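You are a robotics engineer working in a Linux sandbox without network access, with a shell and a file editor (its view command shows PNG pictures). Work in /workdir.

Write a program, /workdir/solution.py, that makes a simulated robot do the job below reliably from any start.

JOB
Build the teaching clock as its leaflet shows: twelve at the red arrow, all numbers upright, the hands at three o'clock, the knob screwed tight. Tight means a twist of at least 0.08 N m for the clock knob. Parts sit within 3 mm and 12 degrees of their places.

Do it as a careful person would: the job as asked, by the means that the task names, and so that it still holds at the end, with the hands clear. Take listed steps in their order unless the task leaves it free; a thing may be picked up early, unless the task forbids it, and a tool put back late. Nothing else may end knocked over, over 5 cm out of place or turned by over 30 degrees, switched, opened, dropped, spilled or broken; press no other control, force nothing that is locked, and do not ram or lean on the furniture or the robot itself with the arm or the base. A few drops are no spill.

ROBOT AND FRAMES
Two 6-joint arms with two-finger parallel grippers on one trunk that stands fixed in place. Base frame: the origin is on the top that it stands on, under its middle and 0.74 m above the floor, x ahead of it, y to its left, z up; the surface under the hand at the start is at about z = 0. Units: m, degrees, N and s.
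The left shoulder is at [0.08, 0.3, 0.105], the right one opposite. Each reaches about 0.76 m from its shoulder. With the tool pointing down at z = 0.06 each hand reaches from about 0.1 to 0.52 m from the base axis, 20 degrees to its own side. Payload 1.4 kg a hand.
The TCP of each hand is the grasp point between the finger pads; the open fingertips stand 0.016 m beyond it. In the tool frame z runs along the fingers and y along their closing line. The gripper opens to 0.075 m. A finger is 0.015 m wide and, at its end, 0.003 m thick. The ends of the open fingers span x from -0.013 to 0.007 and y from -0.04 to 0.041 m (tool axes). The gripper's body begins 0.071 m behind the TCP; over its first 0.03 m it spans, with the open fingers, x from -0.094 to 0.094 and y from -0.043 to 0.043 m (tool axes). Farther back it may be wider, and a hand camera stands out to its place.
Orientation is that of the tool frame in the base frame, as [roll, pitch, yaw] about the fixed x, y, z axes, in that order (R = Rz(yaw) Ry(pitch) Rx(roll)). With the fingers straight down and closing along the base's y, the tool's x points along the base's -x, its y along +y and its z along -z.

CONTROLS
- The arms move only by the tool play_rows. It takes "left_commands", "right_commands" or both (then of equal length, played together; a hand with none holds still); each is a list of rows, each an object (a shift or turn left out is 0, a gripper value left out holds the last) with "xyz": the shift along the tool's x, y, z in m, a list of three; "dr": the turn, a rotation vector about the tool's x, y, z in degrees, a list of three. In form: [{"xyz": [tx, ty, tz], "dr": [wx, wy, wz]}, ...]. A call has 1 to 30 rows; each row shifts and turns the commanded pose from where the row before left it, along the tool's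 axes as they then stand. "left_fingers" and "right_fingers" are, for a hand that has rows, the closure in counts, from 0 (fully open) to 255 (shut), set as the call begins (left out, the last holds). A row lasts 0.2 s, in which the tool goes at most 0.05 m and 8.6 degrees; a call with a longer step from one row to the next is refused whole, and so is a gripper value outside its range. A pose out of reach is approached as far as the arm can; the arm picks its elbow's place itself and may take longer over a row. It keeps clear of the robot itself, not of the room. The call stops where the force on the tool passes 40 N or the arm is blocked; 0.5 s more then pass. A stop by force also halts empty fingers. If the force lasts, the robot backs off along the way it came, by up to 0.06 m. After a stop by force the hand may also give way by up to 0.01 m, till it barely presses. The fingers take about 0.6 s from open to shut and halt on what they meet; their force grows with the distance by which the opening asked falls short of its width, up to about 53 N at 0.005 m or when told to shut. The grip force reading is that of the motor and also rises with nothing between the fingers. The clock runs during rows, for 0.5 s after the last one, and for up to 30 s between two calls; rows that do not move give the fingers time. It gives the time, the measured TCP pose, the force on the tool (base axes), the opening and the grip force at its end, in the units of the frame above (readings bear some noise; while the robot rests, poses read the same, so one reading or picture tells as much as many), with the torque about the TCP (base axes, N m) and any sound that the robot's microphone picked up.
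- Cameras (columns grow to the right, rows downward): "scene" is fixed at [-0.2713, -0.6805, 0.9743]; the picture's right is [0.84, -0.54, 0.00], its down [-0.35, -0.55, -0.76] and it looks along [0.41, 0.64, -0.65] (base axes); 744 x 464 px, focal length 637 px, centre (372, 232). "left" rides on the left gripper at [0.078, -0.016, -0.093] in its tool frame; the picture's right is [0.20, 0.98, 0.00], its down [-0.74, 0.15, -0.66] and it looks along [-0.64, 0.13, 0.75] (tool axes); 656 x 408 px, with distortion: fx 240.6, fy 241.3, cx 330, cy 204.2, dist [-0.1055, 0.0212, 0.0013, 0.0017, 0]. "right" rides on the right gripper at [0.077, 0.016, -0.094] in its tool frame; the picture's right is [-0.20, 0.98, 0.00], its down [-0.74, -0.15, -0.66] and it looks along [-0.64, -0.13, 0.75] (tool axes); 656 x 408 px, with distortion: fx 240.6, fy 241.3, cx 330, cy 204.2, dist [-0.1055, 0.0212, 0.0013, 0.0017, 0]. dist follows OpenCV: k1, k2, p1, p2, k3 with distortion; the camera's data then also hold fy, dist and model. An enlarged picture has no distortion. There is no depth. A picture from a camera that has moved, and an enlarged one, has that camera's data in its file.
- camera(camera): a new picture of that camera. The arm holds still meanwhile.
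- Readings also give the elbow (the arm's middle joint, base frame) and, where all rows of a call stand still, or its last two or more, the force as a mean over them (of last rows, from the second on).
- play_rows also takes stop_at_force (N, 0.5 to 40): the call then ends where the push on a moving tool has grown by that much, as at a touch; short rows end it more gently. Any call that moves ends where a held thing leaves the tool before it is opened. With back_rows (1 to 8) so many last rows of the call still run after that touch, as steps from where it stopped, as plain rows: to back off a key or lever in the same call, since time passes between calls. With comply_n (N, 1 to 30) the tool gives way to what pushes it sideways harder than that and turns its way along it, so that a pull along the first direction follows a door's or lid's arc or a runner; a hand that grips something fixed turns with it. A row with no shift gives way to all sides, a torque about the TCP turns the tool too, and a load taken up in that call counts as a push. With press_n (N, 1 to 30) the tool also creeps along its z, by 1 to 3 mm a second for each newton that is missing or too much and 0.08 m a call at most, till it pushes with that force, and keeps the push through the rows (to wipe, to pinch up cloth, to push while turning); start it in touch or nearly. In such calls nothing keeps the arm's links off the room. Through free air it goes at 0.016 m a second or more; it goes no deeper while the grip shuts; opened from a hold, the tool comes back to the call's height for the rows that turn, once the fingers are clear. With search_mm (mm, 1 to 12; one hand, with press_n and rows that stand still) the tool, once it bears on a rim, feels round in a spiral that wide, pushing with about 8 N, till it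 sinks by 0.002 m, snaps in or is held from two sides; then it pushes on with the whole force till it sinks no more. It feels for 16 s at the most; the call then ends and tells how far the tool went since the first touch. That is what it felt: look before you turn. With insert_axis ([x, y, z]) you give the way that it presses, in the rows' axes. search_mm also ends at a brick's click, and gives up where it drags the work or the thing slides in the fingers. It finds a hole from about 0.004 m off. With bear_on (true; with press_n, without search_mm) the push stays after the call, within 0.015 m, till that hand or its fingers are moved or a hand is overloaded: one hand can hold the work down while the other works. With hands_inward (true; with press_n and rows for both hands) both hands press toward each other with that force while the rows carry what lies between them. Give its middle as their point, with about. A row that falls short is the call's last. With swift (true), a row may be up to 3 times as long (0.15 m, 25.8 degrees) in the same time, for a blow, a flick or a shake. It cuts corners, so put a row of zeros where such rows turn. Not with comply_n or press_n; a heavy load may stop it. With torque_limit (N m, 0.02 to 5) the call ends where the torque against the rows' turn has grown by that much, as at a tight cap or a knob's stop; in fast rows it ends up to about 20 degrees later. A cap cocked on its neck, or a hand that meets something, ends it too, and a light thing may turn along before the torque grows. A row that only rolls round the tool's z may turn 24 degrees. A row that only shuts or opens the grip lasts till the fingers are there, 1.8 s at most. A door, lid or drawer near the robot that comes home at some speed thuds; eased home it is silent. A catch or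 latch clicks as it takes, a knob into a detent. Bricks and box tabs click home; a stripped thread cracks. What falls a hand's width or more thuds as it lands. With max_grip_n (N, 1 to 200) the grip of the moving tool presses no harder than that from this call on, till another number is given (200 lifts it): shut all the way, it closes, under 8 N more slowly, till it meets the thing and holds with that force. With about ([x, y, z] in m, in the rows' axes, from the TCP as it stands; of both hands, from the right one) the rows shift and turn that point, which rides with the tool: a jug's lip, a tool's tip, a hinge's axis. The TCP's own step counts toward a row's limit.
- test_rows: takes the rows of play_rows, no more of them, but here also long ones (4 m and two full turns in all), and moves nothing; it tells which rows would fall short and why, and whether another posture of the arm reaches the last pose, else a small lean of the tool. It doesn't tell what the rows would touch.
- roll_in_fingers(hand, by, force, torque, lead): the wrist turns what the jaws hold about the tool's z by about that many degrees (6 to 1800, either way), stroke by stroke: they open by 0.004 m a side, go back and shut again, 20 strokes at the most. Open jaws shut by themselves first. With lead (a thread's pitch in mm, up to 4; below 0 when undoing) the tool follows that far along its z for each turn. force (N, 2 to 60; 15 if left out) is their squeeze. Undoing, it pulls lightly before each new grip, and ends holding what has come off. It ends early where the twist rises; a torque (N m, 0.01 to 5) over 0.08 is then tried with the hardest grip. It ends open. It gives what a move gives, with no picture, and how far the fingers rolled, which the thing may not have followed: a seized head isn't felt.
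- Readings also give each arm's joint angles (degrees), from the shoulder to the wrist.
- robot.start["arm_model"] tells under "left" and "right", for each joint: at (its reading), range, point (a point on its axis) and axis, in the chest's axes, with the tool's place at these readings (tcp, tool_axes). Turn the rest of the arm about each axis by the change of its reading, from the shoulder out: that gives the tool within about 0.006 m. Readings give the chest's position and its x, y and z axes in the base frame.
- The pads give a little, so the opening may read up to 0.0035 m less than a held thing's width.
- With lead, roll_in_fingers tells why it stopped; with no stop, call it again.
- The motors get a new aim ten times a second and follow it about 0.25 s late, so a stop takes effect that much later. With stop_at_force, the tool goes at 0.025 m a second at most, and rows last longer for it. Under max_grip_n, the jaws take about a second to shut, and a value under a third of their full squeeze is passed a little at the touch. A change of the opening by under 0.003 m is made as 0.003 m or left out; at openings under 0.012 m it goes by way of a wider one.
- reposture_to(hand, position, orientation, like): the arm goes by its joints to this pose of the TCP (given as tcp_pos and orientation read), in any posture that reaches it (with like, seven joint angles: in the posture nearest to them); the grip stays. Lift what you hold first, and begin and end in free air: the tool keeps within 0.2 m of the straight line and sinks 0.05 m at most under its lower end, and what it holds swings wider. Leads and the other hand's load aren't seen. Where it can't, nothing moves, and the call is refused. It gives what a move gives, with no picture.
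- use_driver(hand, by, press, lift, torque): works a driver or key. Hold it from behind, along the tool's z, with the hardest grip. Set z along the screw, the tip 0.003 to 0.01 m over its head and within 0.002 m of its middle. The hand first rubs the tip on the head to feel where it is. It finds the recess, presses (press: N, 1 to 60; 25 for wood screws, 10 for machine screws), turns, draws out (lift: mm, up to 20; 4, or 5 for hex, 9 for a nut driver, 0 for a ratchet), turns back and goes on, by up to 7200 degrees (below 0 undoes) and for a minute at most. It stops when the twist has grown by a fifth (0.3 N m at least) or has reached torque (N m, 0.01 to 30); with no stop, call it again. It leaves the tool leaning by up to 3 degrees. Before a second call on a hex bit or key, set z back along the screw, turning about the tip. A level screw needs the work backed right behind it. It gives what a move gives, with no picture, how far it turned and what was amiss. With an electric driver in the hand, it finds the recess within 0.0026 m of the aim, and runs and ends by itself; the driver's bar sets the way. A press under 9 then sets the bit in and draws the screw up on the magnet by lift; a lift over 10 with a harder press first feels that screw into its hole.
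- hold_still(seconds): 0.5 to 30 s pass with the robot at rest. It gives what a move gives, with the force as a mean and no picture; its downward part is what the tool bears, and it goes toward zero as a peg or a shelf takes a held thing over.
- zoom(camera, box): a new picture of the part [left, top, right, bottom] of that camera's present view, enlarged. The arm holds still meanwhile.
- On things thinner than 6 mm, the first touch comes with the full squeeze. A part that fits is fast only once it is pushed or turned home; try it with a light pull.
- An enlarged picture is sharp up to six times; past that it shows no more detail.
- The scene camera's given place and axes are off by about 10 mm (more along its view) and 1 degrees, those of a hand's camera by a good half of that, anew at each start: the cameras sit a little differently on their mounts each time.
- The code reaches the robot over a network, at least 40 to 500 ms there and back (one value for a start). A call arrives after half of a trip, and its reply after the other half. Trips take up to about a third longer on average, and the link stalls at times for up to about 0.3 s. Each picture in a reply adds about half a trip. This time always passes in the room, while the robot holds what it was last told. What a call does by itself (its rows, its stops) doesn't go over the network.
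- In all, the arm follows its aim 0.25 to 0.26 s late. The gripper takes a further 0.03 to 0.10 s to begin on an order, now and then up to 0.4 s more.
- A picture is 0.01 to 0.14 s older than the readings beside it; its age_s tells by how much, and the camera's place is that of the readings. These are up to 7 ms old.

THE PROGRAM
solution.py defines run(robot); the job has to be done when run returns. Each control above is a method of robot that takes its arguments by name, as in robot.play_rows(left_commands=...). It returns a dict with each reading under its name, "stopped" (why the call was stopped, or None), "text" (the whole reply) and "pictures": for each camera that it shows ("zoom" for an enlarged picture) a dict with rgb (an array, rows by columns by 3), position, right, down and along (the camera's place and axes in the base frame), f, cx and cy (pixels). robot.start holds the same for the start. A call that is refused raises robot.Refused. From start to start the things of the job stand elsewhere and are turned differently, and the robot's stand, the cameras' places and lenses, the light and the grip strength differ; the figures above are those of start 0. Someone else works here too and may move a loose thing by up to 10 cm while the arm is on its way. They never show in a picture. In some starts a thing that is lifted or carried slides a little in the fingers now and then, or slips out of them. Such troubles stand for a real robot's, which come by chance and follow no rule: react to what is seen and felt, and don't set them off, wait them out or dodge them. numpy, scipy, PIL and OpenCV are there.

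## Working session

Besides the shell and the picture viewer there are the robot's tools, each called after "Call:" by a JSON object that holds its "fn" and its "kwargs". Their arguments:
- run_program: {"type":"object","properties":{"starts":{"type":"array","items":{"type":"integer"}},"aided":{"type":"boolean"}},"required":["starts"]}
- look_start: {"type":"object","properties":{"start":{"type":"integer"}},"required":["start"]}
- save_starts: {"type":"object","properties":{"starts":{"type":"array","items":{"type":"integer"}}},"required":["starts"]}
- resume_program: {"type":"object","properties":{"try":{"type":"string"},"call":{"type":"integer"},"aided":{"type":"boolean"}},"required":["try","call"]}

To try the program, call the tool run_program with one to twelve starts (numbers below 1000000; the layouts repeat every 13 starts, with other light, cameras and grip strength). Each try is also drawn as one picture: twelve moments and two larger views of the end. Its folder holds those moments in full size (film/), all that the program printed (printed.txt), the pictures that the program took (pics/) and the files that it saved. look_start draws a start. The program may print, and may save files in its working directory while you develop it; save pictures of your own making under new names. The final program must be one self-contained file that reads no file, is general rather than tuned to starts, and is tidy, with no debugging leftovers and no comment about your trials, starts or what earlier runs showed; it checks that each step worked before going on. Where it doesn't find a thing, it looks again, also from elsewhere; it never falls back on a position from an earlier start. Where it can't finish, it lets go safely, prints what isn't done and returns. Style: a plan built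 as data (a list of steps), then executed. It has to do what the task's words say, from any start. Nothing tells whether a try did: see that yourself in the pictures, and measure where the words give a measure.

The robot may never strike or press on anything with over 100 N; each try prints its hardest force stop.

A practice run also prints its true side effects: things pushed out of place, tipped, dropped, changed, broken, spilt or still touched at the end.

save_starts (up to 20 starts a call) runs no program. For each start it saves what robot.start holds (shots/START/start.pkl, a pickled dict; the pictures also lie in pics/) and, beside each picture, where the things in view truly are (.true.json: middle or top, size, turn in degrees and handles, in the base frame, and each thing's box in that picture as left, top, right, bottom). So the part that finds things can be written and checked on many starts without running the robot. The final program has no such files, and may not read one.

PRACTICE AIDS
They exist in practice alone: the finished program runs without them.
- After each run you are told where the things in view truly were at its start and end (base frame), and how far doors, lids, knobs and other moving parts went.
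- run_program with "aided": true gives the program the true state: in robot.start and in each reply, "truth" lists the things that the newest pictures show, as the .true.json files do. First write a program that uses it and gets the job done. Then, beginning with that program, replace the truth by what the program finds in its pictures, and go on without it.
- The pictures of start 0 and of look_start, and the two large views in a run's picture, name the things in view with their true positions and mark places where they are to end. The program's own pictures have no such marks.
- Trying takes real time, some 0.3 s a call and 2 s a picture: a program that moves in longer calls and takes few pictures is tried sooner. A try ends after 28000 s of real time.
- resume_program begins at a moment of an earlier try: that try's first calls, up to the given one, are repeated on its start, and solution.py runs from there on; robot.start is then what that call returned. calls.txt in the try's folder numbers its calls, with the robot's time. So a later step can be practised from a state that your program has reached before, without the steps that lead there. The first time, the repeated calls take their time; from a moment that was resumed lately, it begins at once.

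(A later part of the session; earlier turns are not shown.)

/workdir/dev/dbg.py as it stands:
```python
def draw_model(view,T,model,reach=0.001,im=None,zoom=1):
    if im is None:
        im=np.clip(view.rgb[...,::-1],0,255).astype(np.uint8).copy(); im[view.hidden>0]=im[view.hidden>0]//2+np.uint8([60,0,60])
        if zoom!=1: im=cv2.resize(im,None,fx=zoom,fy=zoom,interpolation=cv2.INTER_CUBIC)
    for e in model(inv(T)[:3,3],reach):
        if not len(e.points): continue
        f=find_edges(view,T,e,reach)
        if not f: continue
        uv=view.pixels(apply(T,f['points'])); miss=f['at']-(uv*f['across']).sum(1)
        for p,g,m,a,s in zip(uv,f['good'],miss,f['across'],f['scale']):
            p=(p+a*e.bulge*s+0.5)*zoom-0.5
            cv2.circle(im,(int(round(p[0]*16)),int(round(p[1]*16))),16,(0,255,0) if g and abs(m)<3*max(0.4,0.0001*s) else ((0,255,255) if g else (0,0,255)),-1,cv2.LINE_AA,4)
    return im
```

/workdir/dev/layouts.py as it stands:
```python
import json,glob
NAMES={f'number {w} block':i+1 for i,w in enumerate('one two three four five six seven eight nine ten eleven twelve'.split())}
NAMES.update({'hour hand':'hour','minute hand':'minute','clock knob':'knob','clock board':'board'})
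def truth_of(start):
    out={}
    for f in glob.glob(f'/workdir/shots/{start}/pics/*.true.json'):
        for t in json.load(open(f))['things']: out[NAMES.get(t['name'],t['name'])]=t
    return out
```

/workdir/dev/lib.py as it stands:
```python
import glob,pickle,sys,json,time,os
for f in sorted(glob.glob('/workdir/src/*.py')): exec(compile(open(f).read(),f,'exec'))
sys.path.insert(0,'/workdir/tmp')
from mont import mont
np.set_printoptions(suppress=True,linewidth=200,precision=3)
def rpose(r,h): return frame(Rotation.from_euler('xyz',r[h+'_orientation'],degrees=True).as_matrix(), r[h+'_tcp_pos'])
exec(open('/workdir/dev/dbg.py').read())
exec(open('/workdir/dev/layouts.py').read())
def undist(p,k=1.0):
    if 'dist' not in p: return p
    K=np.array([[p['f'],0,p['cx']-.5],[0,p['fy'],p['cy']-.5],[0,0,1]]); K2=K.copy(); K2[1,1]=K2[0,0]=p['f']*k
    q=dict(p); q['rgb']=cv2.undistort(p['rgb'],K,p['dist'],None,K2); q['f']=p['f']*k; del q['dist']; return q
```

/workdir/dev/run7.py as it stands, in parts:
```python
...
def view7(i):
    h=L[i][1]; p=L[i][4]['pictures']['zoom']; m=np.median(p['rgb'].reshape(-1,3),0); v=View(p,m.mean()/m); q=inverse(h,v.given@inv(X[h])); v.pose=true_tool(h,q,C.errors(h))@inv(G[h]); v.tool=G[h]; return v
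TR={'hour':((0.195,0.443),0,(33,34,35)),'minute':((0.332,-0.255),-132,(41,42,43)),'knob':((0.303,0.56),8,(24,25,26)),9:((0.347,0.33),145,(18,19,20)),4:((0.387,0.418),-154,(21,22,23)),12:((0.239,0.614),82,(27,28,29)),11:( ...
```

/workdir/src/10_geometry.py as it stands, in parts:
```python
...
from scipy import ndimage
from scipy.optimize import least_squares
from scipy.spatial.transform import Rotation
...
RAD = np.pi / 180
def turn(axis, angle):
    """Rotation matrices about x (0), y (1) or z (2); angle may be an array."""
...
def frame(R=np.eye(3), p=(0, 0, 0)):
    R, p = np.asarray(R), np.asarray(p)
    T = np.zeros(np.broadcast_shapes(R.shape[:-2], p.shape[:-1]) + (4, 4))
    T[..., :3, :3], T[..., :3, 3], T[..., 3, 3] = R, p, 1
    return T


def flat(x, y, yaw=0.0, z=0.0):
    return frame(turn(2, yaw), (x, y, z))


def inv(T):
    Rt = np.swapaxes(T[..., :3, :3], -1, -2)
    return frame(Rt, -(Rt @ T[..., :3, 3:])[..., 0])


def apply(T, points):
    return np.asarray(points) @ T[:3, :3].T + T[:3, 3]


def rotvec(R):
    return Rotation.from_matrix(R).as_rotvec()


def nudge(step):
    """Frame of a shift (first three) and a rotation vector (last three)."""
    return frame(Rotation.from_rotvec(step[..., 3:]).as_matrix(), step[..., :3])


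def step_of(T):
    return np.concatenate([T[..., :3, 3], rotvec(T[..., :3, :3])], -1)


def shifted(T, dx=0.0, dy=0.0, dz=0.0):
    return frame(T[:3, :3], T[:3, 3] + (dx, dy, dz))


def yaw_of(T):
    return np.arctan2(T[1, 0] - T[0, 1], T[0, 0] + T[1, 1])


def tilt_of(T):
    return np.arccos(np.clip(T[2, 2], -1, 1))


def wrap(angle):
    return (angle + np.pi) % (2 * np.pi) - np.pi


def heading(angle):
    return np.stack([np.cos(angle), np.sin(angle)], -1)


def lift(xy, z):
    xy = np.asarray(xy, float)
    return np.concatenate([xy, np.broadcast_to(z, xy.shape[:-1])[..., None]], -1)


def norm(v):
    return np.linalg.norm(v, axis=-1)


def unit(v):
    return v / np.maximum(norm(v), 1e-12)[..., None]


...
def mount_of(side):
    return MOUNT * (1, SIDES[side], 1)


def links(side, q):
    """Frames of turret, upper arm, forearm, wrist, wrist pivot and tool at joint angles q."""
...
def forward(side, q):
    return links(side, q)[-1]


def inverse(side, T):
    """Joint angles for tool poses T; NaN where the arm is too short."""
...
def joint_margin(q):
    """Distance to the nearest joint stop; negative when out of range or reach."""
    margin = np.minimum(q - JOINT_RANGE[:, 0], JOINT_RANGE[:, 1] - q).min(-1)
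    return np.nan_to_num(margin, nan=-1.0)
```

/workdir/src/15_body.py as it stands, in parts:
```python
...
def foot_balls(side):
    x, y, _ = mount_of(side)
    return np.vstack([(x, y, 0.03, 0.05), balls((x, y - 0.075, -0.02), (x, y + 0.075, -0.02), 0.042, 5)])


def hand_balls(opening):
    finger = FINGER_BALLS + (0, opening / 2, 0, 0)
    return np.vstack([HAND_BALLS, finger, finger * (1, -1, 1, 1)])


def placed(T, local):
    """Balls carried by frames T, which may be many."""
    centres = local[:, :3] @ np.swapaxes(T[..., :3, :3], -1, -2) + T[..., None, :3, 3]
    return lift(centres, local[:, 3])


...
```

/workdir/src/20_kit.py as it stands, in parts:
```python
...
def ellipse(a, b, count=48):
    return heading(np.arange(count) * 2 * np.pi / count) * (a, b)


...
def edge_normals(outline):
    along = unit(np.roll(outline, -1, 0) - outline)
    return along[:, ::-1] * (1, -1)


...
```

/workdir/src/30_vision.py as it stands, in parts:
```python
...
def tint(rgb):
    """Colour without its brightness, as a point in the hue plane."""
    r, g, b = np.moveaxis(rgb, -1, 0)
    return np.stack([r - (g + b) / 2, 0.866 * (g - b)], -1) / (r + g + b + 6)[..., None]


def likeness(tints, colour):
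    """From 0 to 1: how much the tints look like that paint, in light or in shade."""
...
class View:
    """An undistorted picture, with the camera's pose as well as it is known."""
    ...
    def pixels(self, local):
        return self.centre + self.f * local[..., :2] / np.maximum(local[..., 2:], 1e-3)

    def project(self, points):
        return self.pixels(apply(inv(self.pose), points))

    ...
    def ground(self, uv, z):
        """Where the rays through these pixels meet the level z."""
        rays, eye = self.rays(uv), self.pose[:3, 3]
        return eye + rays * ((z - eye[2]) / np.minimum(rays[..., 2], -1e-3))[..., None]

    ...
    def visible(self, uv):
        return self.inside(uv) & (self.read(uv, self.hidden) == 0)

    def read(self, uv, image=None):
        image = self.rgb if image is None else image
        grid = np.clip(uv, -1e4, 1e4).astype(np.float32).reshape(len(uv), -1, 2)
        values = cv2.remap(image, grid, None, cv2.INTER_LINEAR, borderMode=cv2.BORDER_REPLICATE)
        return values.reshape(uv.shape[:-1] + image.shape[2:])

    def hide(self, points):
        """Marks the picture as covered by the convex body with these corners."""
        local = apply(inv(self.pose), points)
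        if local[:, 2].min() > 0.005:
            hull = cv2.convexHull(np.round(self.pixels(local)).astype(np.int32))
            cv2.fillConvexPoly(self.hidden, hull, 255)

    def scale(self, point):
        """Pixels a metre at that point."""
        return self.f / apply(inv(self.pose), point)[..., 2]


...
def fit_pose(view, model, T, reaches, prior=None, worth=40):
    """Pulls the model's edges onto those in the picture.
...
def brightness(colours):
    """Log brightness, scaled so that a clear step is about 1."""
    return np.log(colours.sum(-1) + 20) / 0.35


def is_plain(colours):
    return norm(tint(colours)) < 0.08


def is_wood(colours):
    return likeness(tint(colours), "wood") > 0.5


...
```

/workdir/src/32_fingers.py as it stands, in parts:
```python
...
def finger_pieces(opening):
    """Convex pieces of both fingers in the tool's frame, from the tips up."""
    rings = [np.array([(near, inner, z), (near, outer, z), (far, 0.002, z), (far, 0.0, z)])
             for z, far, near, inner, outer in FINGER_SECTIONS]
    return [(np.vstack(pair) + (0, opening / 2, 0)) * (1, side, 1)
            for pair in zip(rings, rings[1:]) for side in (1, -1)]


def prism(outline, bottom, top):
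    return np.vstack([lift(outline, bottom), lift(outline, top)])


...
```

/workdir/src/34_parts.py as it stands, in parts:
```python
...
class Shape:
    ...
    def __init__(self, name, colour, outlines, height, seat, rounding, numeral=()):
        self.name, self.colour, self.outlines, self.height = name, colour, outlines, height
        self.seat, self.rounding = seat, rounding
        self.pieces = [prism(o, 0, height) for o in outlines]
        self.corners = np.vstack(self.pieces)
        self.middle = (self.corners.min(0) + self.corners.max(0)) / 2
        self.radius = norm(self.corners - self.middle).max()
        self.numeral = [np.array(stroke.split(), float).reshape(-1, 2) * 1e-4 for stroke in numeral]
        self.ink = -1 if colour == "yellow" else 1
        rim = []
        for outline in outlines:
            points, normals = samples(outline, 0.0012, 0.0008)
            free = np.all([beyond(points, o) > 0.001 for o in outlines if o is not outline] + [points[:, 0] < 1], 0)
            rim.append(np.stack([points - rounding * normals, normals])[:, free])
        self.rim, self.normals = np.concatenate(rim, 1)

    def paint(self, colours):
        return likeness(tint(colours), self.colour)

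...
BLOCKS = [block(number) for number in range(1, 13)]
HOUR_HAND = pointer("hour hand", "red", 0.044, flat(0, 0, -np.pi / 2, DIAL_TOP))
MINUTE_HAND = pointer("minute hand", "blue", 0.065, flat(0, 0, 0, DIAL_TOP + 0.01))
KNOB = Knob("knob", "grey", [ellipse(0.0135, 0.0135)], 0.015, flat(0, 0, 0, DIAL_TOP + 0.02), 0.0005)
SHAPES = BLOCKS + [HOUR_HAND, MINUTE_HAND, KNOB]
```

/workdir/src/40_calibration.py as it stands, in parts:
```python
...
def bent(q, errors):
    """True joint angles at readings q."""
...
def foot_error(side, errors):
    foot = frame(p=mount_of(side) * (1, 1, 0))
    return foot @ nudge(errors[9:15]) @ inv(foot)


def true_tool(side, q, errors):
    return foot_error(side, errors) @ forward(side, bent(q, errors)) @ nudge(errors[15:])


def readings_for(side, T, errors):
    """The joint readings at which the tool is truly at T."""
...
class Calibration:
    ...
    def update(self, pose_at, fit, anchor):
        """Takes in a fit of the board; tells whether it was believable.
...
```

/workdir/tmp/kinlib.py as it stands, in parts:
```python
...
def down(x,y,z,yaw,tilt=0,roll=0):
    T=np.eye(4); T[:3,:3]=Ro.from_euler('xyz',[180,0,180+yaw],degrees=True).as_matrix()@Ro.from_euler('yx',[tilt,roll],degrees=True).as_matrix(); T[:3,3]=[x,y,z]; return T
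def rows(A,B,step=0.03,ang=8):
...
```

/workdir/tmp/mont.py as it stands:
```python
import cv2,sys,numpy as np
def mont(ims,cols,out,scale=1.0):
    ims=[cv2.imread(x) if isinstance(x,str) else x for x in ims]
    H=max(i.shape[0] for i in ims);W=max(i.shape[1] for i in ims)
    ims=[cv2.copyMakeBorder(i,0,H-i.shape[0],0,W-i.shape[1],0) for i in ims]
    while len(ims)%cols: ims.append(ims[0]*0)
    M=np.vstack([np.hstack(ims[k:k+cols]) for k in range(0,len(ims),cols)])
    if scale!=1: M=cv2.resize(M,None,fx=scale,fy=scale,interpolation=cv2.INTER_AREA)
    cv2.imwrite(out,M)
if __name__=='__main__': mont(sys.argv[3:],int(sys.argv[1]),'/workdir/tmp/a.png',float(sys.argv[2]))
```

View /workdir/tmp/a.png

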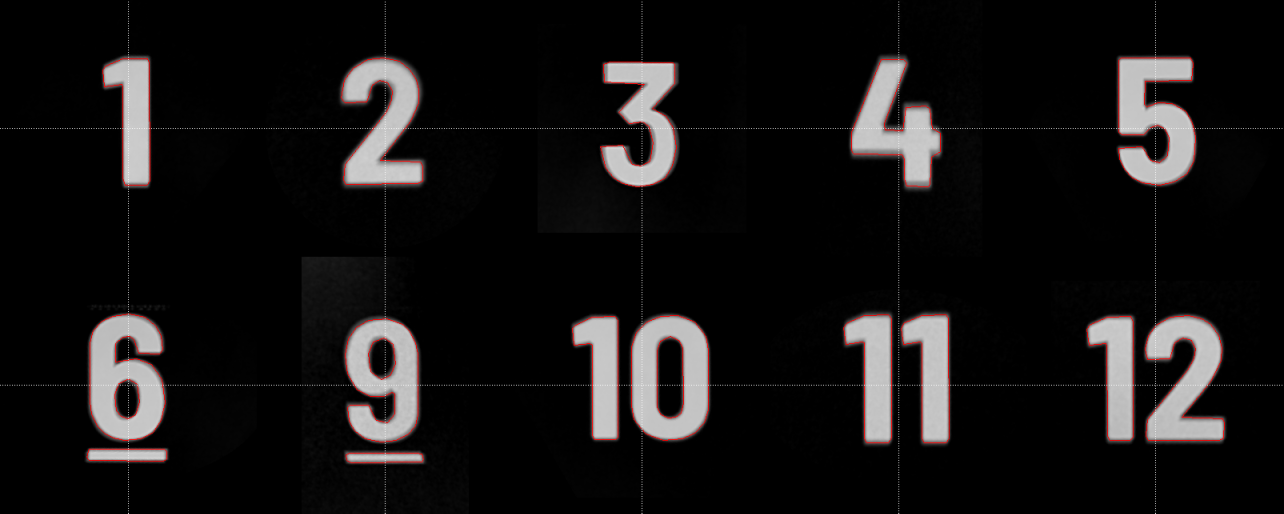

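```bash
cd /workdir; cat > src/50_room.py <<'E'


# ---------------------------------------------------------------------------
# What the arms have to keep clear of
# ---------------------------------------------------------------------------

FACES = 24
MAP_CELL, MAP_SPAN = 0.01, np.array([(-0.6, -1.2), (1.2, 1.2)])
MAP = np.stack(np.meshgrid(*[np.arange(a, b, MAP_CELL) for a, b in MAP_SPAN.T], indexing="ij"), -1)
CLUTTER_TOP = 0.082


def solid(corners, normals):
    """Planes that enclose the corners and face along the normals."""
    normals = np.resize(normals, (FACES + 1, 3))
    return lift(normals, -(corners @ normals.T).max(0))


def standing_solid(corners):
    """The upright prism round these corners."""
    outline = corners[cv2.convexHull(np.float32(1e3 * corners[:, :2]), returnPoints=False)[:, 0], :2]
    normals = edge_normals(outline)
    longest = np.argsort(-norm(outline - np.roll(outline, -1, 0)))[:8]
    around = heading(np.arange(FACES - 8) * 2 * np.pi / (FACES - 8))
    return solid(corners, np.vstack([(0, 0, 1), lift(around, 0), lift(normals[longest], 0)]))


def board_solids(board):
    rim = lift(heading(np.arange(FACES) * 2 * np.pi / FACES), 0)
    return [solid(apply(board, prism(ellipse(radius, radius), 0, top)), np.vstack([(0, 0, 1), rim]))
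            for radius, top in ((BOARD_RADIUS, BOARD_TOP), (0.004, POST_TOP))]


def solid_gaps(spheres, solids):
    if not len(solids):
        return np.ones(spheres.shape[:-1])
    planes = np.vstack(solids)
    depth = spheres[..., :3] @ planes[:, :3].T + planes[:, 3]
    return depth.reshape(spheres.shape[:-1] + (-1, FACES + 1)).max(-1).min(-1) - spheres[..., 3]


def map_lookup(grid, xy):
    cell = np.clip(np.round(np.nan_to_num(xy - MAP_SPAN[0]) / MAP_CELL).astype(int), 0, np.array(grid.shape) - 1)
    return grid[cell[..., 0], cell[..., 1]]


class Room:
    """Walls and leaflets as solids, and a map of the distance to other people's things."""

    def __init__(self):
        self.walls, self.leaflets = [], []
        self.clutter = np.ones(MAP.shape[:2])

    def gaps(self, spheres):
        to_clutter = np.hypot(map_lookup(self.clutter, spheres[..., :2]), np.maximum(spheres[..., 2] - CLUTTER_TOP, 0))
        return np.minimum(solid_gaps(spheres, self.walls + self.leaflets), to_clutter - spheres[..., 3] + 0.008)
E
cat > src/60_hand.py <<'E'


# ---------------------------------------------------------------------------
# One arm with its gripper and camera
# ---------------------------------------------------------------------------

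ROW_SHIFT, ROW_TURN, MAX_ROWS = 0.04, 7.5 * RAD, 30
JOINT_MARGIN = 3 * RAD
MIN_BEND = 30 * RAD


class Trouble(Exception):
    """A step did not go as planned."""


def usable(q):
    return (joint_margin(q) > JOINT_MARGIN) & (q[..., 2] > MIN_BEND)


def between(a, b, count):
    return a + (b - a) * np.linspace(0, 1, count + 1)[:, None]


def joint_path(corners, pitch=RAD):
    legs = [between(a, b, int(abs(b - a).max() / pitch) + 1)[1:] for a, b in zip(corners, corners[1:])]
    return np.vstack([corners[0]] + legs)


def straight(start, end, count=24):
    """Poses along the straight line between two poses."""
    share = np.linspace(0, 1, count + 1)[:, None]
    turned = Rotation.from_rotvec(share * rotvec(end[:3, :3] @ start[:3, :3].T)).as_matrix()
    return frame(turned @ start[:3, :3], between(start[:3, 3], end[:3, 3], count))


def rows_through(poses, pace):
    """Rows that lead along the poses, each at most pace times the longest allowed."""
    steps = step_of(inv(poses[:-1]) @ poses[1:])
    effort = np.maximum(norm(steps[:, :3]) / ROW_SHIFT, norm(steps[:, 3:]) / ROW_TURN) / pace
    spent = np.concatenate([[0], np.cumsum(effort + 1e-9)])
    marks = np.interp(np.linspace(0, spent[-1], int(spent[-1]) + 2), spent, np.arange(len(poses)))
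    index = np.minimum(marks.astype(int), len(steps) - 1)
    stops = poses[index] @ nudge(steps[index] * (marks - index)[:, None])
    return [{"xyz": step[:3].tolist(), "dr": (step[3:] / RAD).tolist()}
            for step in step_of(inv(stops[:-1]) @ stops[1:])]


class Camera:
    """Takes enlarged pictures of given places and keeps their colours true."""

    def __init__(self, robot, name, calibration):
        self.robot, self.name, self.calibration = robot, name, calibration
        self.lens = robot.start["pictures"][name]
        self.balance = np.ones(3)

    def raw_pixels(self, local):
        x = local[..., :2] / np.maximum(local[..., 2:], 0.01)
        k1, k2 = self.lens.get("dist", (0, 0))[:2]
        r2 = np.minimum((x ** 2).sum(-1, keepdims=True), 4)
        return self.lens["f"] * x * (1 + k1 * r2 + k2 * r2 ** 2) + (self.lens["cx"], self.lens["cy"])

    def in_sight(self, local, border=0.0):
        size = np.array(self.lens["rgb"].shape[1::-1])
        return (abs(self.raw_pixels(local) / size - 0.5) < 0.5 - border).all(-1) & (local[..., 2] > 0.03)

    def snap(self, points=None):
        size = np.array(self.lens["rgb"].shape[1::-1])
        middle, share = size / 2, 1.0
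        if points is not None:
            uv = np.clip(self.raw_pixels(apply(inv(self.eye), points)), 0, size)
            middle, share = (uv.min(0) + uv.max(0)) / 2, np.clip((np.ptp(uv, axis=0) / size).max(), 1 / 6, 1)
        half = share * size / 2
        middle = np.clip(middle, half, size - half)
        reply = self.robot.zoom(camera=self.name, box=[int(round(v)) for v in (*(middle - half), *(middle + half))])
        view = View(reply["pictures"]["zoom"], self.balance)
        view.camera = self
        self.place(view)
        return view


class SceneCamera(Camera):
    def __init__(self, robot, calibration):
        super().__init__(robot, "scene", calibration)
        self.given = View(self.lens).given
        self.grip = np.eye(4)

    @property
    def eye(self):
        return self.given @ nudge(self.calibration.errors("scene"))

    def anchor_pose(self, view, state=None):
        return self.given @ nudge(self.calibration.errors("scene", state))

    def place(self, view):
        view.pose = self.eye


class Hand(Camera):
    def __init__(self, robot, side, calibration):
        super().__init__(robot, side, calibration)
        self.read(robot.start)
        self.aim = self.reading
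        self.mount = inv(self.reading) @ View(self.lens).given
        self.grip = inv(self.mount)
        self.load = None

    def read(self, reply):
        self.reply = reply
        angles = Rotation.from_euler("xyz", reply[f"{self.name}_orientation"], degrees=True)
        self.reading = frame(angles.as_matrix(), reply[f"{self.name}_tcp_pos"])
        self.q = inverse(self.name, self.reading)
        if np.isnan(self.q).any():
            self.q = np.delete(reply[f"{self.name}_joint angles"], 2) * RAD
        self.opening = reply[f"{self.name}_grip_width"]
        self.force = np.array(reply[f"{self.name}_ft_force"])

    def real(self, q):
        return true_tool(self.name, q, self.calibration.errors(self.name))

    def solve(self, T):
        return readings_for(self.name, T, self.calibration.errors(self.name))

    @property
    def pose(self):
        return self.real(self.q)

    @property
    def eye(self):
        return self.pose @ inv(self.grip)

    def anchor_pose(self, view, state=None):
        return true_tool(self.name, view.q, self.calibration.errors(self.name, state))

    def place(self, view):
        if not hasattr(view, "q"):
            q = inverse(self.name, view.given @ inv(self.mount))
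            view.q = self.q = self.q if np.isnan(q).any() else q
            view.opening = self.opening
        view.pose = self.real(view.q) @ inv(self.grip)

    def body(self, q, opening=None):
        """Balls of the arm's links, and of the gripper, at readings q."""
        errors = self.calibration.errors(self.name)
        frames = [foot_error(self.name, errors) @ T for T in links(self.name, bent(q, errors))]
        arm = np.concatenate([placed(T, local) for T, local in zip(frames, LINK_BALLS)], -2)
        tool = frames[-1] @ nudge(errors[15:])
        return arm, placed(tool, hand_balls(self.opening if opening is None else opening)), tool

    def play(self, rows, opening=None, **options):
        """Plays the rows and tells why they were stopped, if they were."""
        if opening is not None:
            options[f"{self.name}_fingers"] = int(round(255 * (1 - np.clip(opening / FULL_OPENING, 0, 1))))
        for first in range(0, len(rows), MAX_ROWS):
            part = rows[first:first + MAX_ROWS]
            self.read(self.robot.play_rows(**{f"{self.name}_commands": part}, **options))
            if self.reply["stopped"]:
                self.aim = self.reading
                return self.reply["stopped"]
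            for row in part:
                self.aim = self.aim @ nudge(np.concatenate([row["xyz"], np.multiply(row["dr"], RAD)]))
        return None

    def wait(self, count, **options):
        return self.play([{"xyz": [0, 0, 0], "dr": [0, 0, 0]}] * count, **options)

    def follow(self, corners, pace=1.0, **options):
        """Goes by joint lines through the corners, in free air."""
        poses = forward(self.name, joint_path(corners))
        poses[0] = self.aim
        stopped = self.play(rows_through(poses, pace), **options)
        self.aim = self.reading
        return stopped

    def shift(self, change, pace=0.4, **options):
        """Moves straight, by a change of the true pose in the base frame."""
        here = self.pose
        step = inv(here) @ change @ here
        wanted = self.solve(here @ step)
        if joint_margin(wanted) > 0:
            step = inv(forward(self.name, self.q)) @ forward(self.name, wanted)
        return self.play(rows_through(straight(self.aim, self.aim @ step), pace), **options)

    def rise(self, height, **options):
        return self.shift(flat(0, 0, 0, height), **options)

    def approach(self, T, **options):
        return self.shift(T @ inv(self.pose), **options)

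    def settle(self, T, tolerance=0.0006, tries=3):
        """Corrects the arm's trailing until the readings show it at T."""
        for _ in range(tries):
            miss = step_of(inv(self.pose) @ T)
            if norm(miss[:3]) < tolerance and norm(miss[3:]) < 12 * tolerance:
                return
            if self.approach(T):
                raise Trouble(f"the {self.name} arm was stopped: {self.reply['stopped']}")
E
cat > src/65_planner.py <<'E'


# ---------------------------------------------------------------------------
# Paths that touch nothing
# ---------------------------------------------------------------------------

SAFE = np.array([0.03, 0.02, 0.03])  # to the room, to the robot itself, to things on the table
JOINT_COST = np.array([1.5, 1.3, 1.0, 0.6, 0.6, 0.5])


def load_balls(shape):
    """Balls that fill a part, in its own frame."""
    radius = min(shape.height / 2, 0.006)
    rim = shape.rim[::5] - (radius - shape.rounding) * shape.normals[::5]
    return lift(np.vstack([lift(rim, z) for z in {radius, shape.height - radius}]), radius + 0.001)


class Space:
    """The free space of one arm, as things stand."""

    def __init__(self, hand, other, room, solids, opening=None, load=None):
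        self.hand, self.room, self.solids, self.opening = hand, room, solids, opening
        self.load = np.zeros((0, 4)) if load is None else load
        self.fixed = np.vstack([MAST_BALLS[:12], foot_balls(other.name)])
        self.other = np.vstack(other.body(other.q)[:2])

    def gaps(self, q, ignore_other=False):
        """Least distances to the room, to the robot itself and to the table with its things."""
        valid = np.isfinite(q).all(-1)
        arm, grip, tool = self.hand.body(np.nan_to_num(q), self.opening)
        grip = np.concatenate([grip, placed(tool, self.load)], -2)
        every = np.concatenate([arm[..., 1:, :], grip], -2)
        foot = foot_balls(self.hand.name)
        own = np.concatenate([np.broadcast_to(foot, arm.shape[:-2] + foot.shape), arm[..., :9, :]], -2)
        robot = self.fixed if ignore_other else np.vstack([self.fixed, self.other])
        to_robot = np.minimum(gaps(every, robot).min(-1), gaps(grip, own).min(-1) + 0.008)
        to_low = every[..., 2] - every[..., 3]
        low = to_low < 0.11
        to_low[low] = np.minimum(to_low[low], solid_gaps(every[low], self.solids))
        found = np.stack([self.room.gaps(every).min(-1), to_robot, to_low.min(-1)], -1)
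        return np.where(valid[..., None], found, -1.0)

    def is_free(self, q, share=1.0):
        return usable(q) & (self.gaps(q) > share * SAFE).all(-1)

    def waypoints(self, q):
        """Postures above this one and drawn in toward the arm's foot."""
        hand = self.hand
        T = hand.real(q)
        inward = unit(lift((mount_of(hand.name) - T[:3, 3])[:2], 0))
        moves = [(0, 0.03), (0, 0.06), (0.03, 0.04), (0.08, 0.06), (0.15, 0.08), (0.08, 0.0), (-0.06, 0.05)]
        near = hand.solve(np.array([shifted(T, *(back * inward + (0, 0, up))) for back, up in moves]))
        raised = q + RAD * np.array([(0, -10, 0, 0, 0, 0), (0, -15, 0, 15, 0, 0), (0, -30, 15, 5, 0, 0)])
        drawn = np.array([(q[0], shoulder * RAD, elbow * RAD, 80 * RAD, np.pi / 2, q[5])
                          for shoulder, elbow in ((-15, 105), (5, 75))])
        return np.vstack([near, raised, drawn])

    def path(self, start, goal, random):
        """Corners of a free joint path, or None. Near its ends it may be as tight as they are."""
        ends = np.array([start, goal])
        end_gaps = self.gaps(ends) - 0.002
        end_points = forward(self.hand.name, ends)[:, :3, 3]

        def clear(q, share):
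            away = norm(forward(self.hand.name, q)[:, None, :3, 3] - end_points)
            allowed = end_gaps + np.maximum(away - 0.01, 0)[..., None] * (0.05, 0.05, 0.25)
            return (self.gaps(q) >= np.minimum(allowed.min(1), share * SAFE)).all(-1)

        extra = np.vstack([self.waypoints(start), self.waypoints(goal)])
        for share, count in ((1.0, 0), (1.0, 60), (0.5, 200)):
            nodes = np.vstack([extra, travel_postures(random, count, ends)])
            nodes = nodes[usable(nodes)]
            nodes = np.vstack([ends, nodes[clear(nodes, share)]])
            cost = (abs(nodes[:, None] - nodes) * JOINT_COST).max(-1) + 0.15
            checked = set()
            for _ in range(150):
                before = dijkstra(cost, indices=1, return_predecessors=True)[1]
                if before[0] < 0:
                    break
                route = [0]
                while route[-1] != 1:
                    route.append(before[route[-1]])
                for a, b in zip(route, route[1:]):
                    if (a, b) not in checked and not clear(joint_path(nodes[[a, b]], 2 * RAD), share).all():
                        cost[a, b] = cost[b, a] = np.inf
                        break
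                    checked.add((a, b))
                else:
                    return nodes[route]
        return None


def travel_postures(random, count, ends):
    """Random postures with the hand high and pointing more or less down."""
    low, high = ends.min(0), ends.max(0)
    q = random.uniform((low[0] - 0.5, -0.6, 0.8, 0.6, 1.2, low[5] - 0.5),
                       (high[0] + 0.5, 0.9, 2.3, 1.5, 1.95, high[5] + 0.5), (count, 6))
    return q[abs(q[:, 1:4].sum(1) - 2.8) < 0.7]
E
sed -i 's/^from scipy.optimize import least_squares/from scipy.sparse.csgraph import dijkstra/' src/10_geometry.py; echo "from scipy.optimize import least_squares" >> dev/lib.py; python -c "exec(open('dev/lib.py').read())"
```

```text
(no output)
```

```bash
cd /workdir; cat > src/55_finding.py <<'E'


# ---------------------------------------------------------------------------
# Finding the board and the parts without knowing where they are
# ---------------------------------------------------------------------------

TABLE_GREY = 110


def white_balance(rgb):
    """Gains that make the commonest dull colour, the table's, a middle grey."""
    colours = rgb[::4, ::4].reshape(-1, 3).astype(np.float32)
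    colours = colours[colours.sum(1) > 0.6 * np.median(colours.sum(1))]
    tints, middle = tint(colours), np.zeros(2)
    for width in (0.16, 0.1, 0.06, 0.04, 0.03, 0.02):
        near = norm(tints - middle) < width
        if near.sum() < 50:
            break
        middle, grey = np.median(tints[near], 0), np.median(colours[near], 0)
    return TABLE_GREY / grey


def from_above(view, grid, z):
    """The picture laid out on a level grid, and where it is seen at all."""
    local = apply(inv(view.pose), lift(grid, z))
    uv = view.pixels(local)
    return view.read(uv), view.visible(uv) & (local[..., 2] > 0.03)


def spot_board(view):
    """Likely poses of the board: a ring of wood round a pale dial, with a red arrow on it."""
    cell = 0.005
    grid = np.stack(np.meshgrid(np.arange(-0.1, 0.85, cell), np.arange(-0.7, 0.8, cell), indexing="ij"), -1)
    colours, seen = from_above(view, grid, BOARD_TOP)
    plain = is_plain(colours)
    pale = plain & (colours.mean(-1) > 1.15 * TABLE_GREY)
    radius = cell * norm(np.stack(np.mgrid[-30:31, -30:31], -1))
    score = 0
    for sign, inner, outer in ((~plain, 0.074, 0.119), (pale, 0.015, 0.062), (plain, 0.132, 0.15)):
        ring = np.float32((radius > inner) & (radius < outer))
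        score = score + cv2.filter2D(np.float32(seen * (2.0 * sign - 1)), -1, ring / ring.sum())
    wood = cv2.filter2D(np.float32(seen & is_wood(colours)), -1, np.float32(abs(radius - 0.095) < 0.025))
    score[wood < 100] = 0
    if score.max() < 1.0:
        return []
    centre = grid.reshape(-1, 2)[score.argmax()]
    angles = np.arange(120) * 3 * RAD
    colours, seen = from_above(view, centre + heading(angles)[:, None] * np.linspace(0.043, 0.06, 8)[:, None], DIAL_TOP)
    red = ndimage.gaussian_filter1d((likeness(tint(colours), "red") * seen).mean(1), 2, mode="wrap")
    return [flat(*centre, angles[red.argmax()] - np.pi / 2)] if red.max() > 0.1 else []


def paint_mask(view, colour):
    smooth = cv2.GaussianBlur(view.rgb, (0, 0), 0.7)
    if colour != "grey":
        return likeness(tint(smooth), colour) > 0.5
    size = int(0.07 * view.scale(view.ground(view.size / 2, 0)))
    light = smooth.sum(-1)
    small = cv2.resize(light, None, fx=9 / max(size, 9), fy=9 / max(size, 9), interpolation=cv2.INTER_AREA)
    around = cv2.resize(ndimage.median_filter(small, 9), tuple(view.size))
    return is_plain(smooth) & (light > 1.25 * around)


class Blob:
    """A patch of one paint that is about as large as a part."""

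    def __init__(self, view, colour, mask, window):
        self.colour, self.mask, self.window = colour, mask, window
        rows, columns = np.nonzero(mask)
        self.corner = np.array([window[1].start, window[0].start])
        self.uv = np.stack([columns, rows], 1) + self.corner
        self.middle = view.ground(self.uv.mean(0), 0.012)
        self.scale = view.scale(self.middle)
        slant = -unit(self.middle - view.pose[:3, 3]) @ view.pose[:3, 2]
        self.area = len(rows) / self.scale ** 2 * abs(slant)
        self.length = np.ptp(self.uv, axis=0).max() / self.scale
        rim = ndimage.binary_dilation(np.pad(mask, 2), iterations=2)
        self.whole = view.visible(np.argwhere(rim)[:, ::-1] + self.corner - 2.0).mean() > 0.995


def find_blobs(view, colours):
    blobs = []
    for colour in colours:
        labels, _ = ndimage.label(paint_mask(view, colour) & (view.hidden == 0))
        for index, window in enumerate(ndimage.find_objects(labels)):
            mask = labels[window] == index + 1
            if mask.sum() < 12:
                continue
            blob = Blob(view, colour, ndimage.binary_fill_holes(mask), window)
            least, most, longest = (2e-4, 9e-4, 0.045) if colour == "grey" else (2.5e-4, 3.5e-3, 0.12)
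            if least < blob.area < most and blob.length < longest and norm(blob.middle) < 1.1 and blob.scale > 0:
                blobs.append(blob)
    return blobs


def resting_poses(shape):
    """Ways a part can lie on the table, upright first, with its middle over the origin."""
    turns = [np.eye(3), turn(1, np.pi)]
    if shape in BLOCKS:
        normals = edge_normals(shape.outlines[0])
        for normal in normals[::1 if len(normals) < 8 else 4 if shape.is_round else 12]:
            turns.append(turn(1, np.pi / 2) @ turn(2, -np.arctan2(normal[1], normal[0])))
    elif shape is KNOB:
        turns.append(turn(1, np.pi / 2))
    return [frame(R, -R @ shape.middle * (1, 1, 0) - (0, 0, (shape.corners @ R[2]).min())) for R in turns]


def match_blob(view, blob, shape, rest):
    """Scores and poses of the shape, lying in that way, turned to cover the blob."""
    size = 72
    zoom = size / (2.3 * shape.radius * blob.scale + 0.6 * blob.length * blob.scale)
    centre = blob.uv.mean(0)
    grid = centre + (np.stack(np.mgrid[:size, :size][::-1], -1) - size / 2) / zoom
    body = view.read(grid - blob.corner + 1, np.pad(np.float32(blob.mask), 1))
    light = view.read(grid, cv2.GaussianBlur(brightness(view.rgb), (0, 0), max(0.4 / zoom, 0.3)))
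    core = cv2.erode(np.uint8(body > 0.5), np.ones((5, 5), np.uint8)) > 0
    plain = 1 - shape.paint(view.read(grid))
    ink = core * np.clip(plain * np.sign(shape.ink * (light - np.median(light[body > 0.5]))), 0, 1)
    ink = cv2.GaussianBlur(np.float32(ink), (0, 0), 1.0)

    def drawn(T):
        def cells(points):
            return np.int32(16 * ((view.project(apply(T, points)) - centre) * zoom + size / 2))

        solid_part, marks = np.zeros((2, size, size), np.uint8)
        for piece in shape.pieces:
            cv2.fillConvexPoly(solid_part, cv2.convexHull(cells(piece)), 1, shift=4)
        if shape.numeral and apply(inv(T), view.pose[:3, 3])[2] > shape.height + 0.03:
            cv2.fillPoly(marks, [cells(lift(stroke, shape.height)) for stroke in shape.numeral], 1, shift=4)
        return solid_part, marks

    height = apply(rest, shape.middle)[2]
    found = []
    for yaw in np.arange(0, 360, 360 if shape is KNOB else 8) * RAD:
        at = view.ground(centre, height)
        T = flat(*at[:2], yaw) @ rest
        moments = cv2.moments(drawn(T)[0])
        off = (np.array([moments["m10"], moments["m01"]]) / max(moments["m00"], 1) - size / 2) / zoom
        T = shifted(T, *(view.ground(centre - off, height) - at))
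        solid_part, marks = drawn(T)
        score = np.minimum(solid_part, body).sum() / np.maximum(solid_part, body).sum()
        if marks.any():
            marks = cv2.GaussianBlur(np.float32(marks), (0, 0), 1.0)
            score += 0.5 * cv2.matchTemplate(ink, marks[3:-3, 3:-3], cv2.TM_CCORR_NORMED).max() - 0.4
        else:
            score -= min(6 * ink.sum() / body.sum(), 0.4) * (shape in BLOCKS)
        found.append((score, T))
    return found


def on_table(view, T, play=0.004):
    """A prior for a part that lies on the table near T, given in the base frame."""
    tolerance = np.array([0.02, 0.02, play, 0.7 * RAD, 0.7 * RAD, 0.5])

    def prior(seen):
        now = view.pose @ seen
        return np.concatenate([now[:3, 3] - T[:3, 3], rotvec(now[:3, :3] @ T[:3, :3].T)]) / tolerance
    return prior


def track(view, shape, T, reach, play=0.004):
    """Fits a part that is expected on the table at T."""
    reaches = [r for r in (0.012, 0.008, 0.004, 0.002, 0.001, 0.0007) if r <= reach]
    return fit_pose(view, shape.model, inv(view.pose) @ T, reaches, on_table(view, T, play), 12)


def recognise(view, blob, shapes):
    """Which of the shapes the blob is, and its fit; None if none of them agrees with the picture."""
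    best = None
    for upright in (True, False):
        guesses = []
        for shape in shapes:
            rests = resting_poses(shape)
            for rest in rests[:1] if upright else rests[1:]:
                found = match_blob(view, blob, shape, rest)
                scores = np.array([score for score, _ in found])
                peaks = np.flatnonzero(scores >= ndimage.maximum_filter1d(scores, 5, mode="wrap"))
                guesses += [(scores[k], shape, found[k][1]) for k in peaks]
        for score, shape, T in sorted(guesses, key=lambda guess: -guess[0])[:4]:
            fit = track(view, shape, T, 0.004)
            if fit and score > 0.5 and fit.support > (0.35 if shape is KNOB else 0.6):
                merit = fit.support + score - (0 if upright else 0.15)
                if not best or merit > best[0]:
                    best = merit, shape, fit
        if best and best[0] > 1.65:
            break
    return best
E
python - <<'E'
s=open('/workdir/src/34_parts.py').read()
s=s.replace("        self.ink = -1","        self.is_round = np.ptp(norm(outlines[-1])) < 1e-6 and len(outlines[-1]) > 8\n        self.ink = -1")
open('/workdir/src/34_parts.py','w').write(s)
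E
cat > tmp/t.py <<'E'
exec(open('/workdir/dev/lib.py').read()); exec(open('/workdir/dev/run7.py').read())
SH={i+1:b for i,b in enumerate(BLOCKS)}; SH.update(hour=HOUR_HAND,minute=MINUTE_HAND,knob=KNOB)
for n,(c,yaw,idx) in TR.items():
    sh=SH[n]; o=''
    for i in idx:
        v=view7(i); v.rgb*=white_balance(v.rgb); t=time.time()
        for p in finger_pieces(0.075): v.hide(apply(v.pose@v.tool,p))
        bl=sorted(find_blobs(v,[sh.colour]),key=lambda b:norm(b.middle[:2]-c))
        r=bl and recognise(v,bl[0],[s for s in SHAPES if s.colour==sh.colour])
        o+=f' | {r[1].name} m{r[0]:.2f} s{r[2].support:.2f} {wrap(yaw_of(v.pose@r[2].pose)-yaw*RAD)/RAD:.0f} t{tilt_of(v.pose@r[2].pose)/RAD:.0f} {time.time()-t:.1f}s' if r else f' | none {len(bl)}'
    print(n,o)
for s in (0,1,2,3,4,5,6,7,8,22,10,11,12,13,15,17,20):
    S=pickle.load(open(f'shots/{s}/start.pkl','rb')); p=S['pictures']['scene']; v=View(p,white_balance(p['rgb'])); T=truth_of(s)
    B=[MAST_BALLS]
    for h in SIDES: B+=[placed(f,b) for f,b in zip(links(h,np.delete(S[h+'_joint angles'],2)*RAD),LINK_BALLS+[hand_balls(0.075)])]
    for b in np.vstack(B): cv2.circle(v.hidden,tuple(np.round(v.project(b[:3])).astype(int)),int(round(b[3]*v.scale(b[:3]))),255,-1)
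    b=spot_board(v); bl=find_blobs(v,set(BLOCK_COLOURS)|{'grey'})
    miss=[n for n in SH if n in T and not any(x.colour==SH[n].colour and norm(x.middle[:2]-T[n]['centre'][:2])<0.045 for x in bl)]
    print(s,white_balance(p['rgb']).round(2),[white_balance(S['pictures'][h]['rgb']).round(2) for h in SIDES],b and ((b[0][:2,3]-T['board']['centre'][:2]).round(3),round(wrap(yaw_of(b[0])-T['board']['yaw']*RAD)/RAD)),len(bl),'miss',miss)
E
python tmp/t.py
```

```text
hour  | hour hand m1.85 s0.96 -62 t0 0.2s | hour hand m1.68 s0.80 -62 t0 0.2s | hour hand m1.79 s0.90 -63 t1 0.1sTraceback (most recent call last):
  File "/workdir/tmp/t.py", line 8, in <module>
    bl=sorted(find_blobs(v,[sh.colour]),key=lambda b:norm(b.middle[:2]-c))
              ~~~~~~~~~~^^^^^^^^^^^^^^^
  File "/workdir/src/55_finding.py", line 89, in find_blobs
    blob = Blob(view, colour, ndimage.binary_fill_holes(mask), window)
  File "/workdir/src/55_finding.py", line 78, in __init__
    self.whole = view.visible(np.argwhere(rim)[:, ::-1] + self.corner - 2.0).mean() > 0.995
                 ~~~~~~~~~~~~^^^^^^^^^^^^^^^^^^^^^^^^^^^^^^^^^^^^^^^^^^^^^^^
  File "/workdir/src/30_vision.py", line 63, in visible
    return self.inside(uv) & (self.read(uv, self.hidden) == 0)
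                              ~~~~~~~~~^^^^^^^^^^^^^^^^^
  File "/workdir/src/30_vision.py", line 68, in read
    values = cv2.remap(image, grid, None, cv2.INTER_LINEAR, borderMode=cv2.BORDER_REPLICATE)
cv2.error: OpenCV(4.12.0) /io/opencv/modules/imgproc/src/imgwarp.cpp:1713: error: (-215:Assertion failed) dst.cols < SHRT_MAX && dst.rows < SHRT_MAX && src.cols < SHRT_MAX && src.rows < SHRT_MAX in function 'remap'
```

```bash
cd /workdir; python - <<'E'
s=open('/workdir/src/30_vision.py').read()
s=s.replace("""        grid = np.clip(uv, -1e4, 1e4).astype(np.float32).reshape(len(uv), -1, 2)
        values = cv2.remap(image, grid, None, cv2.INTER_LINEAR, borderMode=cv2.BORDER_REPLICATE)
        return values.reshape(uv.shape[:-1] + image.shape[2:])
""","""        count = uv.size // 2
        grid = np.zeros((count // 1024 + 1, 1024, 2), np.float32)
        grid.reshape(-1, 2)[:count] = np.clip(uv, -1e4, 1e4).reshape(-1, 2)
        values = cv2.remap(image, grid, None, cv2.INTER_LINEAR, borderMode=cv2.BORDER_REPLICATE)
        return values.reshape((-1,) + image.shape[2:])[:count].reshape(uv.shape[:-1] + image.shape[2:])
""")
s=s.replace('''    def scale(self, point):''','''    def hide_balls(self, spheres):
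        local = apply(inv(self.pose), spheres[:, :3])
        ring = heading(np.arange(12) * np.pi / 6)
        for centre, radius in zip(local, spheres[:, 3]):
            if centre[2] > radius + 0.005:
                sideways = np.linalg.svd(centre[None])[2][1:]
                outline = self.pixels(centre + 1.05 * radius * ring @ sideways)
                cv2.fillConvexPoly(self.hidden, np.round(outline).astype(np.int32), 255)

    def scale(self, point):''')
open('/workdir/src/30_vision.py','w').write(s)
E
python tmp/t.py
```

```text
hour  | hour hand m1.85 s0.96 -62 t0 0.2s | hour hand m1.68 s0.80 -62 t0 0.2s | hour hand m1.79 s0.90 -63 t1 0.1s
minute  | minute hand m1.77 s0.97 1 t0 0.2s | minute hand m1.76 s0.94 1 t1 0.2s | minute hand m1.70 s0.87 1 t0 0.2s
knob  | none 1 | none 1 | none 1
9  | block 9 m1.97 s1.00 1 t0 0.2s | block 9 m1.96 s1.00 1 t0 0.2s | block 9 m1.97 s0.99 1 t1 0.2s
4  | block 4 m1.95 s0.99 0 t0 0.2s | block 4 m1.93 s0.97 0 t0 0.2s | block 4 m1.81 s0.88 0 t1 0.2s
12  | block 12 m1.99 s0.99 1 t0 0.2s | block 12 m1.99 s0.99 1 t0 0.2s | block 12 m1.97 s0.97 0 t1 0.2s
11  | block 11 m1.92 s0.96 85 t0 0.2s | block 11 m1.95 s0.96 85 t0 0.2s | block 11 m1.96 s0.97 84 t0 0.2s
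2  | block 2 m1.87 s0.95 -0 t0 0.1s | block 2 m1.84 s0.87 0 t0 0.1s | block 2 m1.90 s0.91 -2 t0 0.1s
1  | block 1 m1.98 s1.00 0 t0 0.2s | block 1 m2.00 s1.00 -0 t0 0.2s
6  | block 6 m1.94 s0.96 0 t0 0.2s | block 6 m1.92 s0.96 0 t1 0.2s | block 6 m1.94 s0.97 0 t1 0.2s
3  | block 3 m1.95 s1.00 1 t0 0.2s | block 3 m1.87 s0.92 1 t0 0.2s | block 3 m1.95 s0.99 1 t0 0.2s
10  | block 10 m1.84 s0.96 0 t0 0.2s | block 10 m1.78 s0.90 0 t1 0.2s | block 10 m1.86 s0.99 -0 t1 0.2s
5  | block 5 m1.91 s0.95 1 t1 0.2s | block 5 m1.83 s0.89 1 t1 0.2s | block 5 m1.93 s0.98 1 t1 0.2s
0 [0.66 0.66 0.65] [array([1.02, 0.99, 0.96], dtype=float32), array([0.94, 0.87, 0.82], dtype=float32)] (array([0.02 , 0.003]), 3) 22 miss [1, 6, 12, 'knob']
1 [0.68 0.71 0.76] [array([0.98, 1.01, 1.05], dtype=float32), array([0.71, 0.89, 0.97], dtype=float32)] (array([-0.013, -0.017]), 2) 49 miss [2, 8]
2 [0.87 0.86 0.84] [array([0.91, 0.91, 0.89], dtype=float32), array([0.96, 0.94, 0.92], dtype=float32)] (array([-0.005, -0.032]), 1) 26 miss [12, 'hour']
3 [0.89 0.9  0.91] [array([1.04, 1.06, 1.1 ], dtype=float32), array([0.83, 0.81, 0.8 ], dtype=float32)] [] 40 miss []
4 [0.64 0.66 0.71] [array([0.6 , 0.59, 0.64], dtype=float32), array([0.58, 0.58, 0.59], dtype=float32)] (array([ 0.027, -0.023]), 6) 39 miss [2]
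5 [0.68 0.67 0.67] [array([0.81, 0.82, 0.81], dtype=float32), array([0.86, 0.87, 0.87], dtype=float32)] (array([-0.009, -0.008]), 5) 24 miss [2, 7, 12]
6 [1.07 1.06 1.03] [array([0.87, 0.9 , 0.89], dtype=float32), array([0.98, 0.98, 0.97], dtype=float32)] [] 35 miss [1]
7 [0.8  0.84 0.92] [array([0.9 , 0.94, 0.99], dtype=float32), array([0.89, 0.93, 1.01], dtype=float32)] (array([-0.027, -0.006]), 10) 28 miss [4, 10, 11]
8 [0.76 0.81 0.87] [array([0.98, 0.96, 0.94], dtype=float32), array([0.86, 0.83, 0.79], dtype=float32)] (array([-0.016, -0.006]), 0) 31 miss []
22 [0.75 0.77 0.81] [array([0.86, 0.81, 0.8 ], dtype=float32), array([0.65, 0.66, 0.68], dtype=float32)] (array([-0.019,  0.   ]), -4) 29 miss [12]
10 [1.   0.93 0.92] [array([1.06, 1.  , 0.99], dtype=float32), array([1.07, 1.02, 0.94], dtype=float32)] (array([-0.005,  0.014]), -6) 26 miss [3, 5, 10, 'minute']
11 [0.75 0.76 0.8 ] [array([0.77, 0.77, 0.81], dtype=float32), array([0.77, 0.79, 0.82], dtype=float32)] (array([-0.017, -0.007]), 7) 44 miss [9]
12 [0.72 0.74 0.74] [array([0.83, 0.85, 0.81], dtype=float32), array([0.8 , 0.76, 0.7 ], dtype=float32)] (array([-0.002,  0.005]), 0) 35 miss ['knob']
13 [0.99 1.03 1.05] [array([0.95, 0.96, 0.98], dtype=float32), array([0.93, 0.99, 1.06], dtype=float32)] (array([ 0.005, -0.032]), 6) 26 miss [9]
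15 [0.96 0.92 0.87] [array([0.87, 0.9 , 0.87], dtype=float32), array([0.76, 0.76, 0.74], dtype=float32)] [] 31 miss [7]
17 [0.66 0.7  0.71] [array([0.64, 0.64, 0.66], dtype=float32), array([0.61, 0.63, 0.61], dtype=float32)] (array([0.017, 0.012]), 6) 30 miss ['minute']
20 [0.75 0.76 0.77] [array([0.96, 0.92, 0.89], dtype=float32), array([0.92, 0.91, 0.92], dtype=float32)] (array([0.018, 0.004]), 10) 27 miss [11]/workdir/src/30_vision.py:24: RuntimeWarning: invalid value encountered in divide
  along = tints @ aim / size ** 2
```

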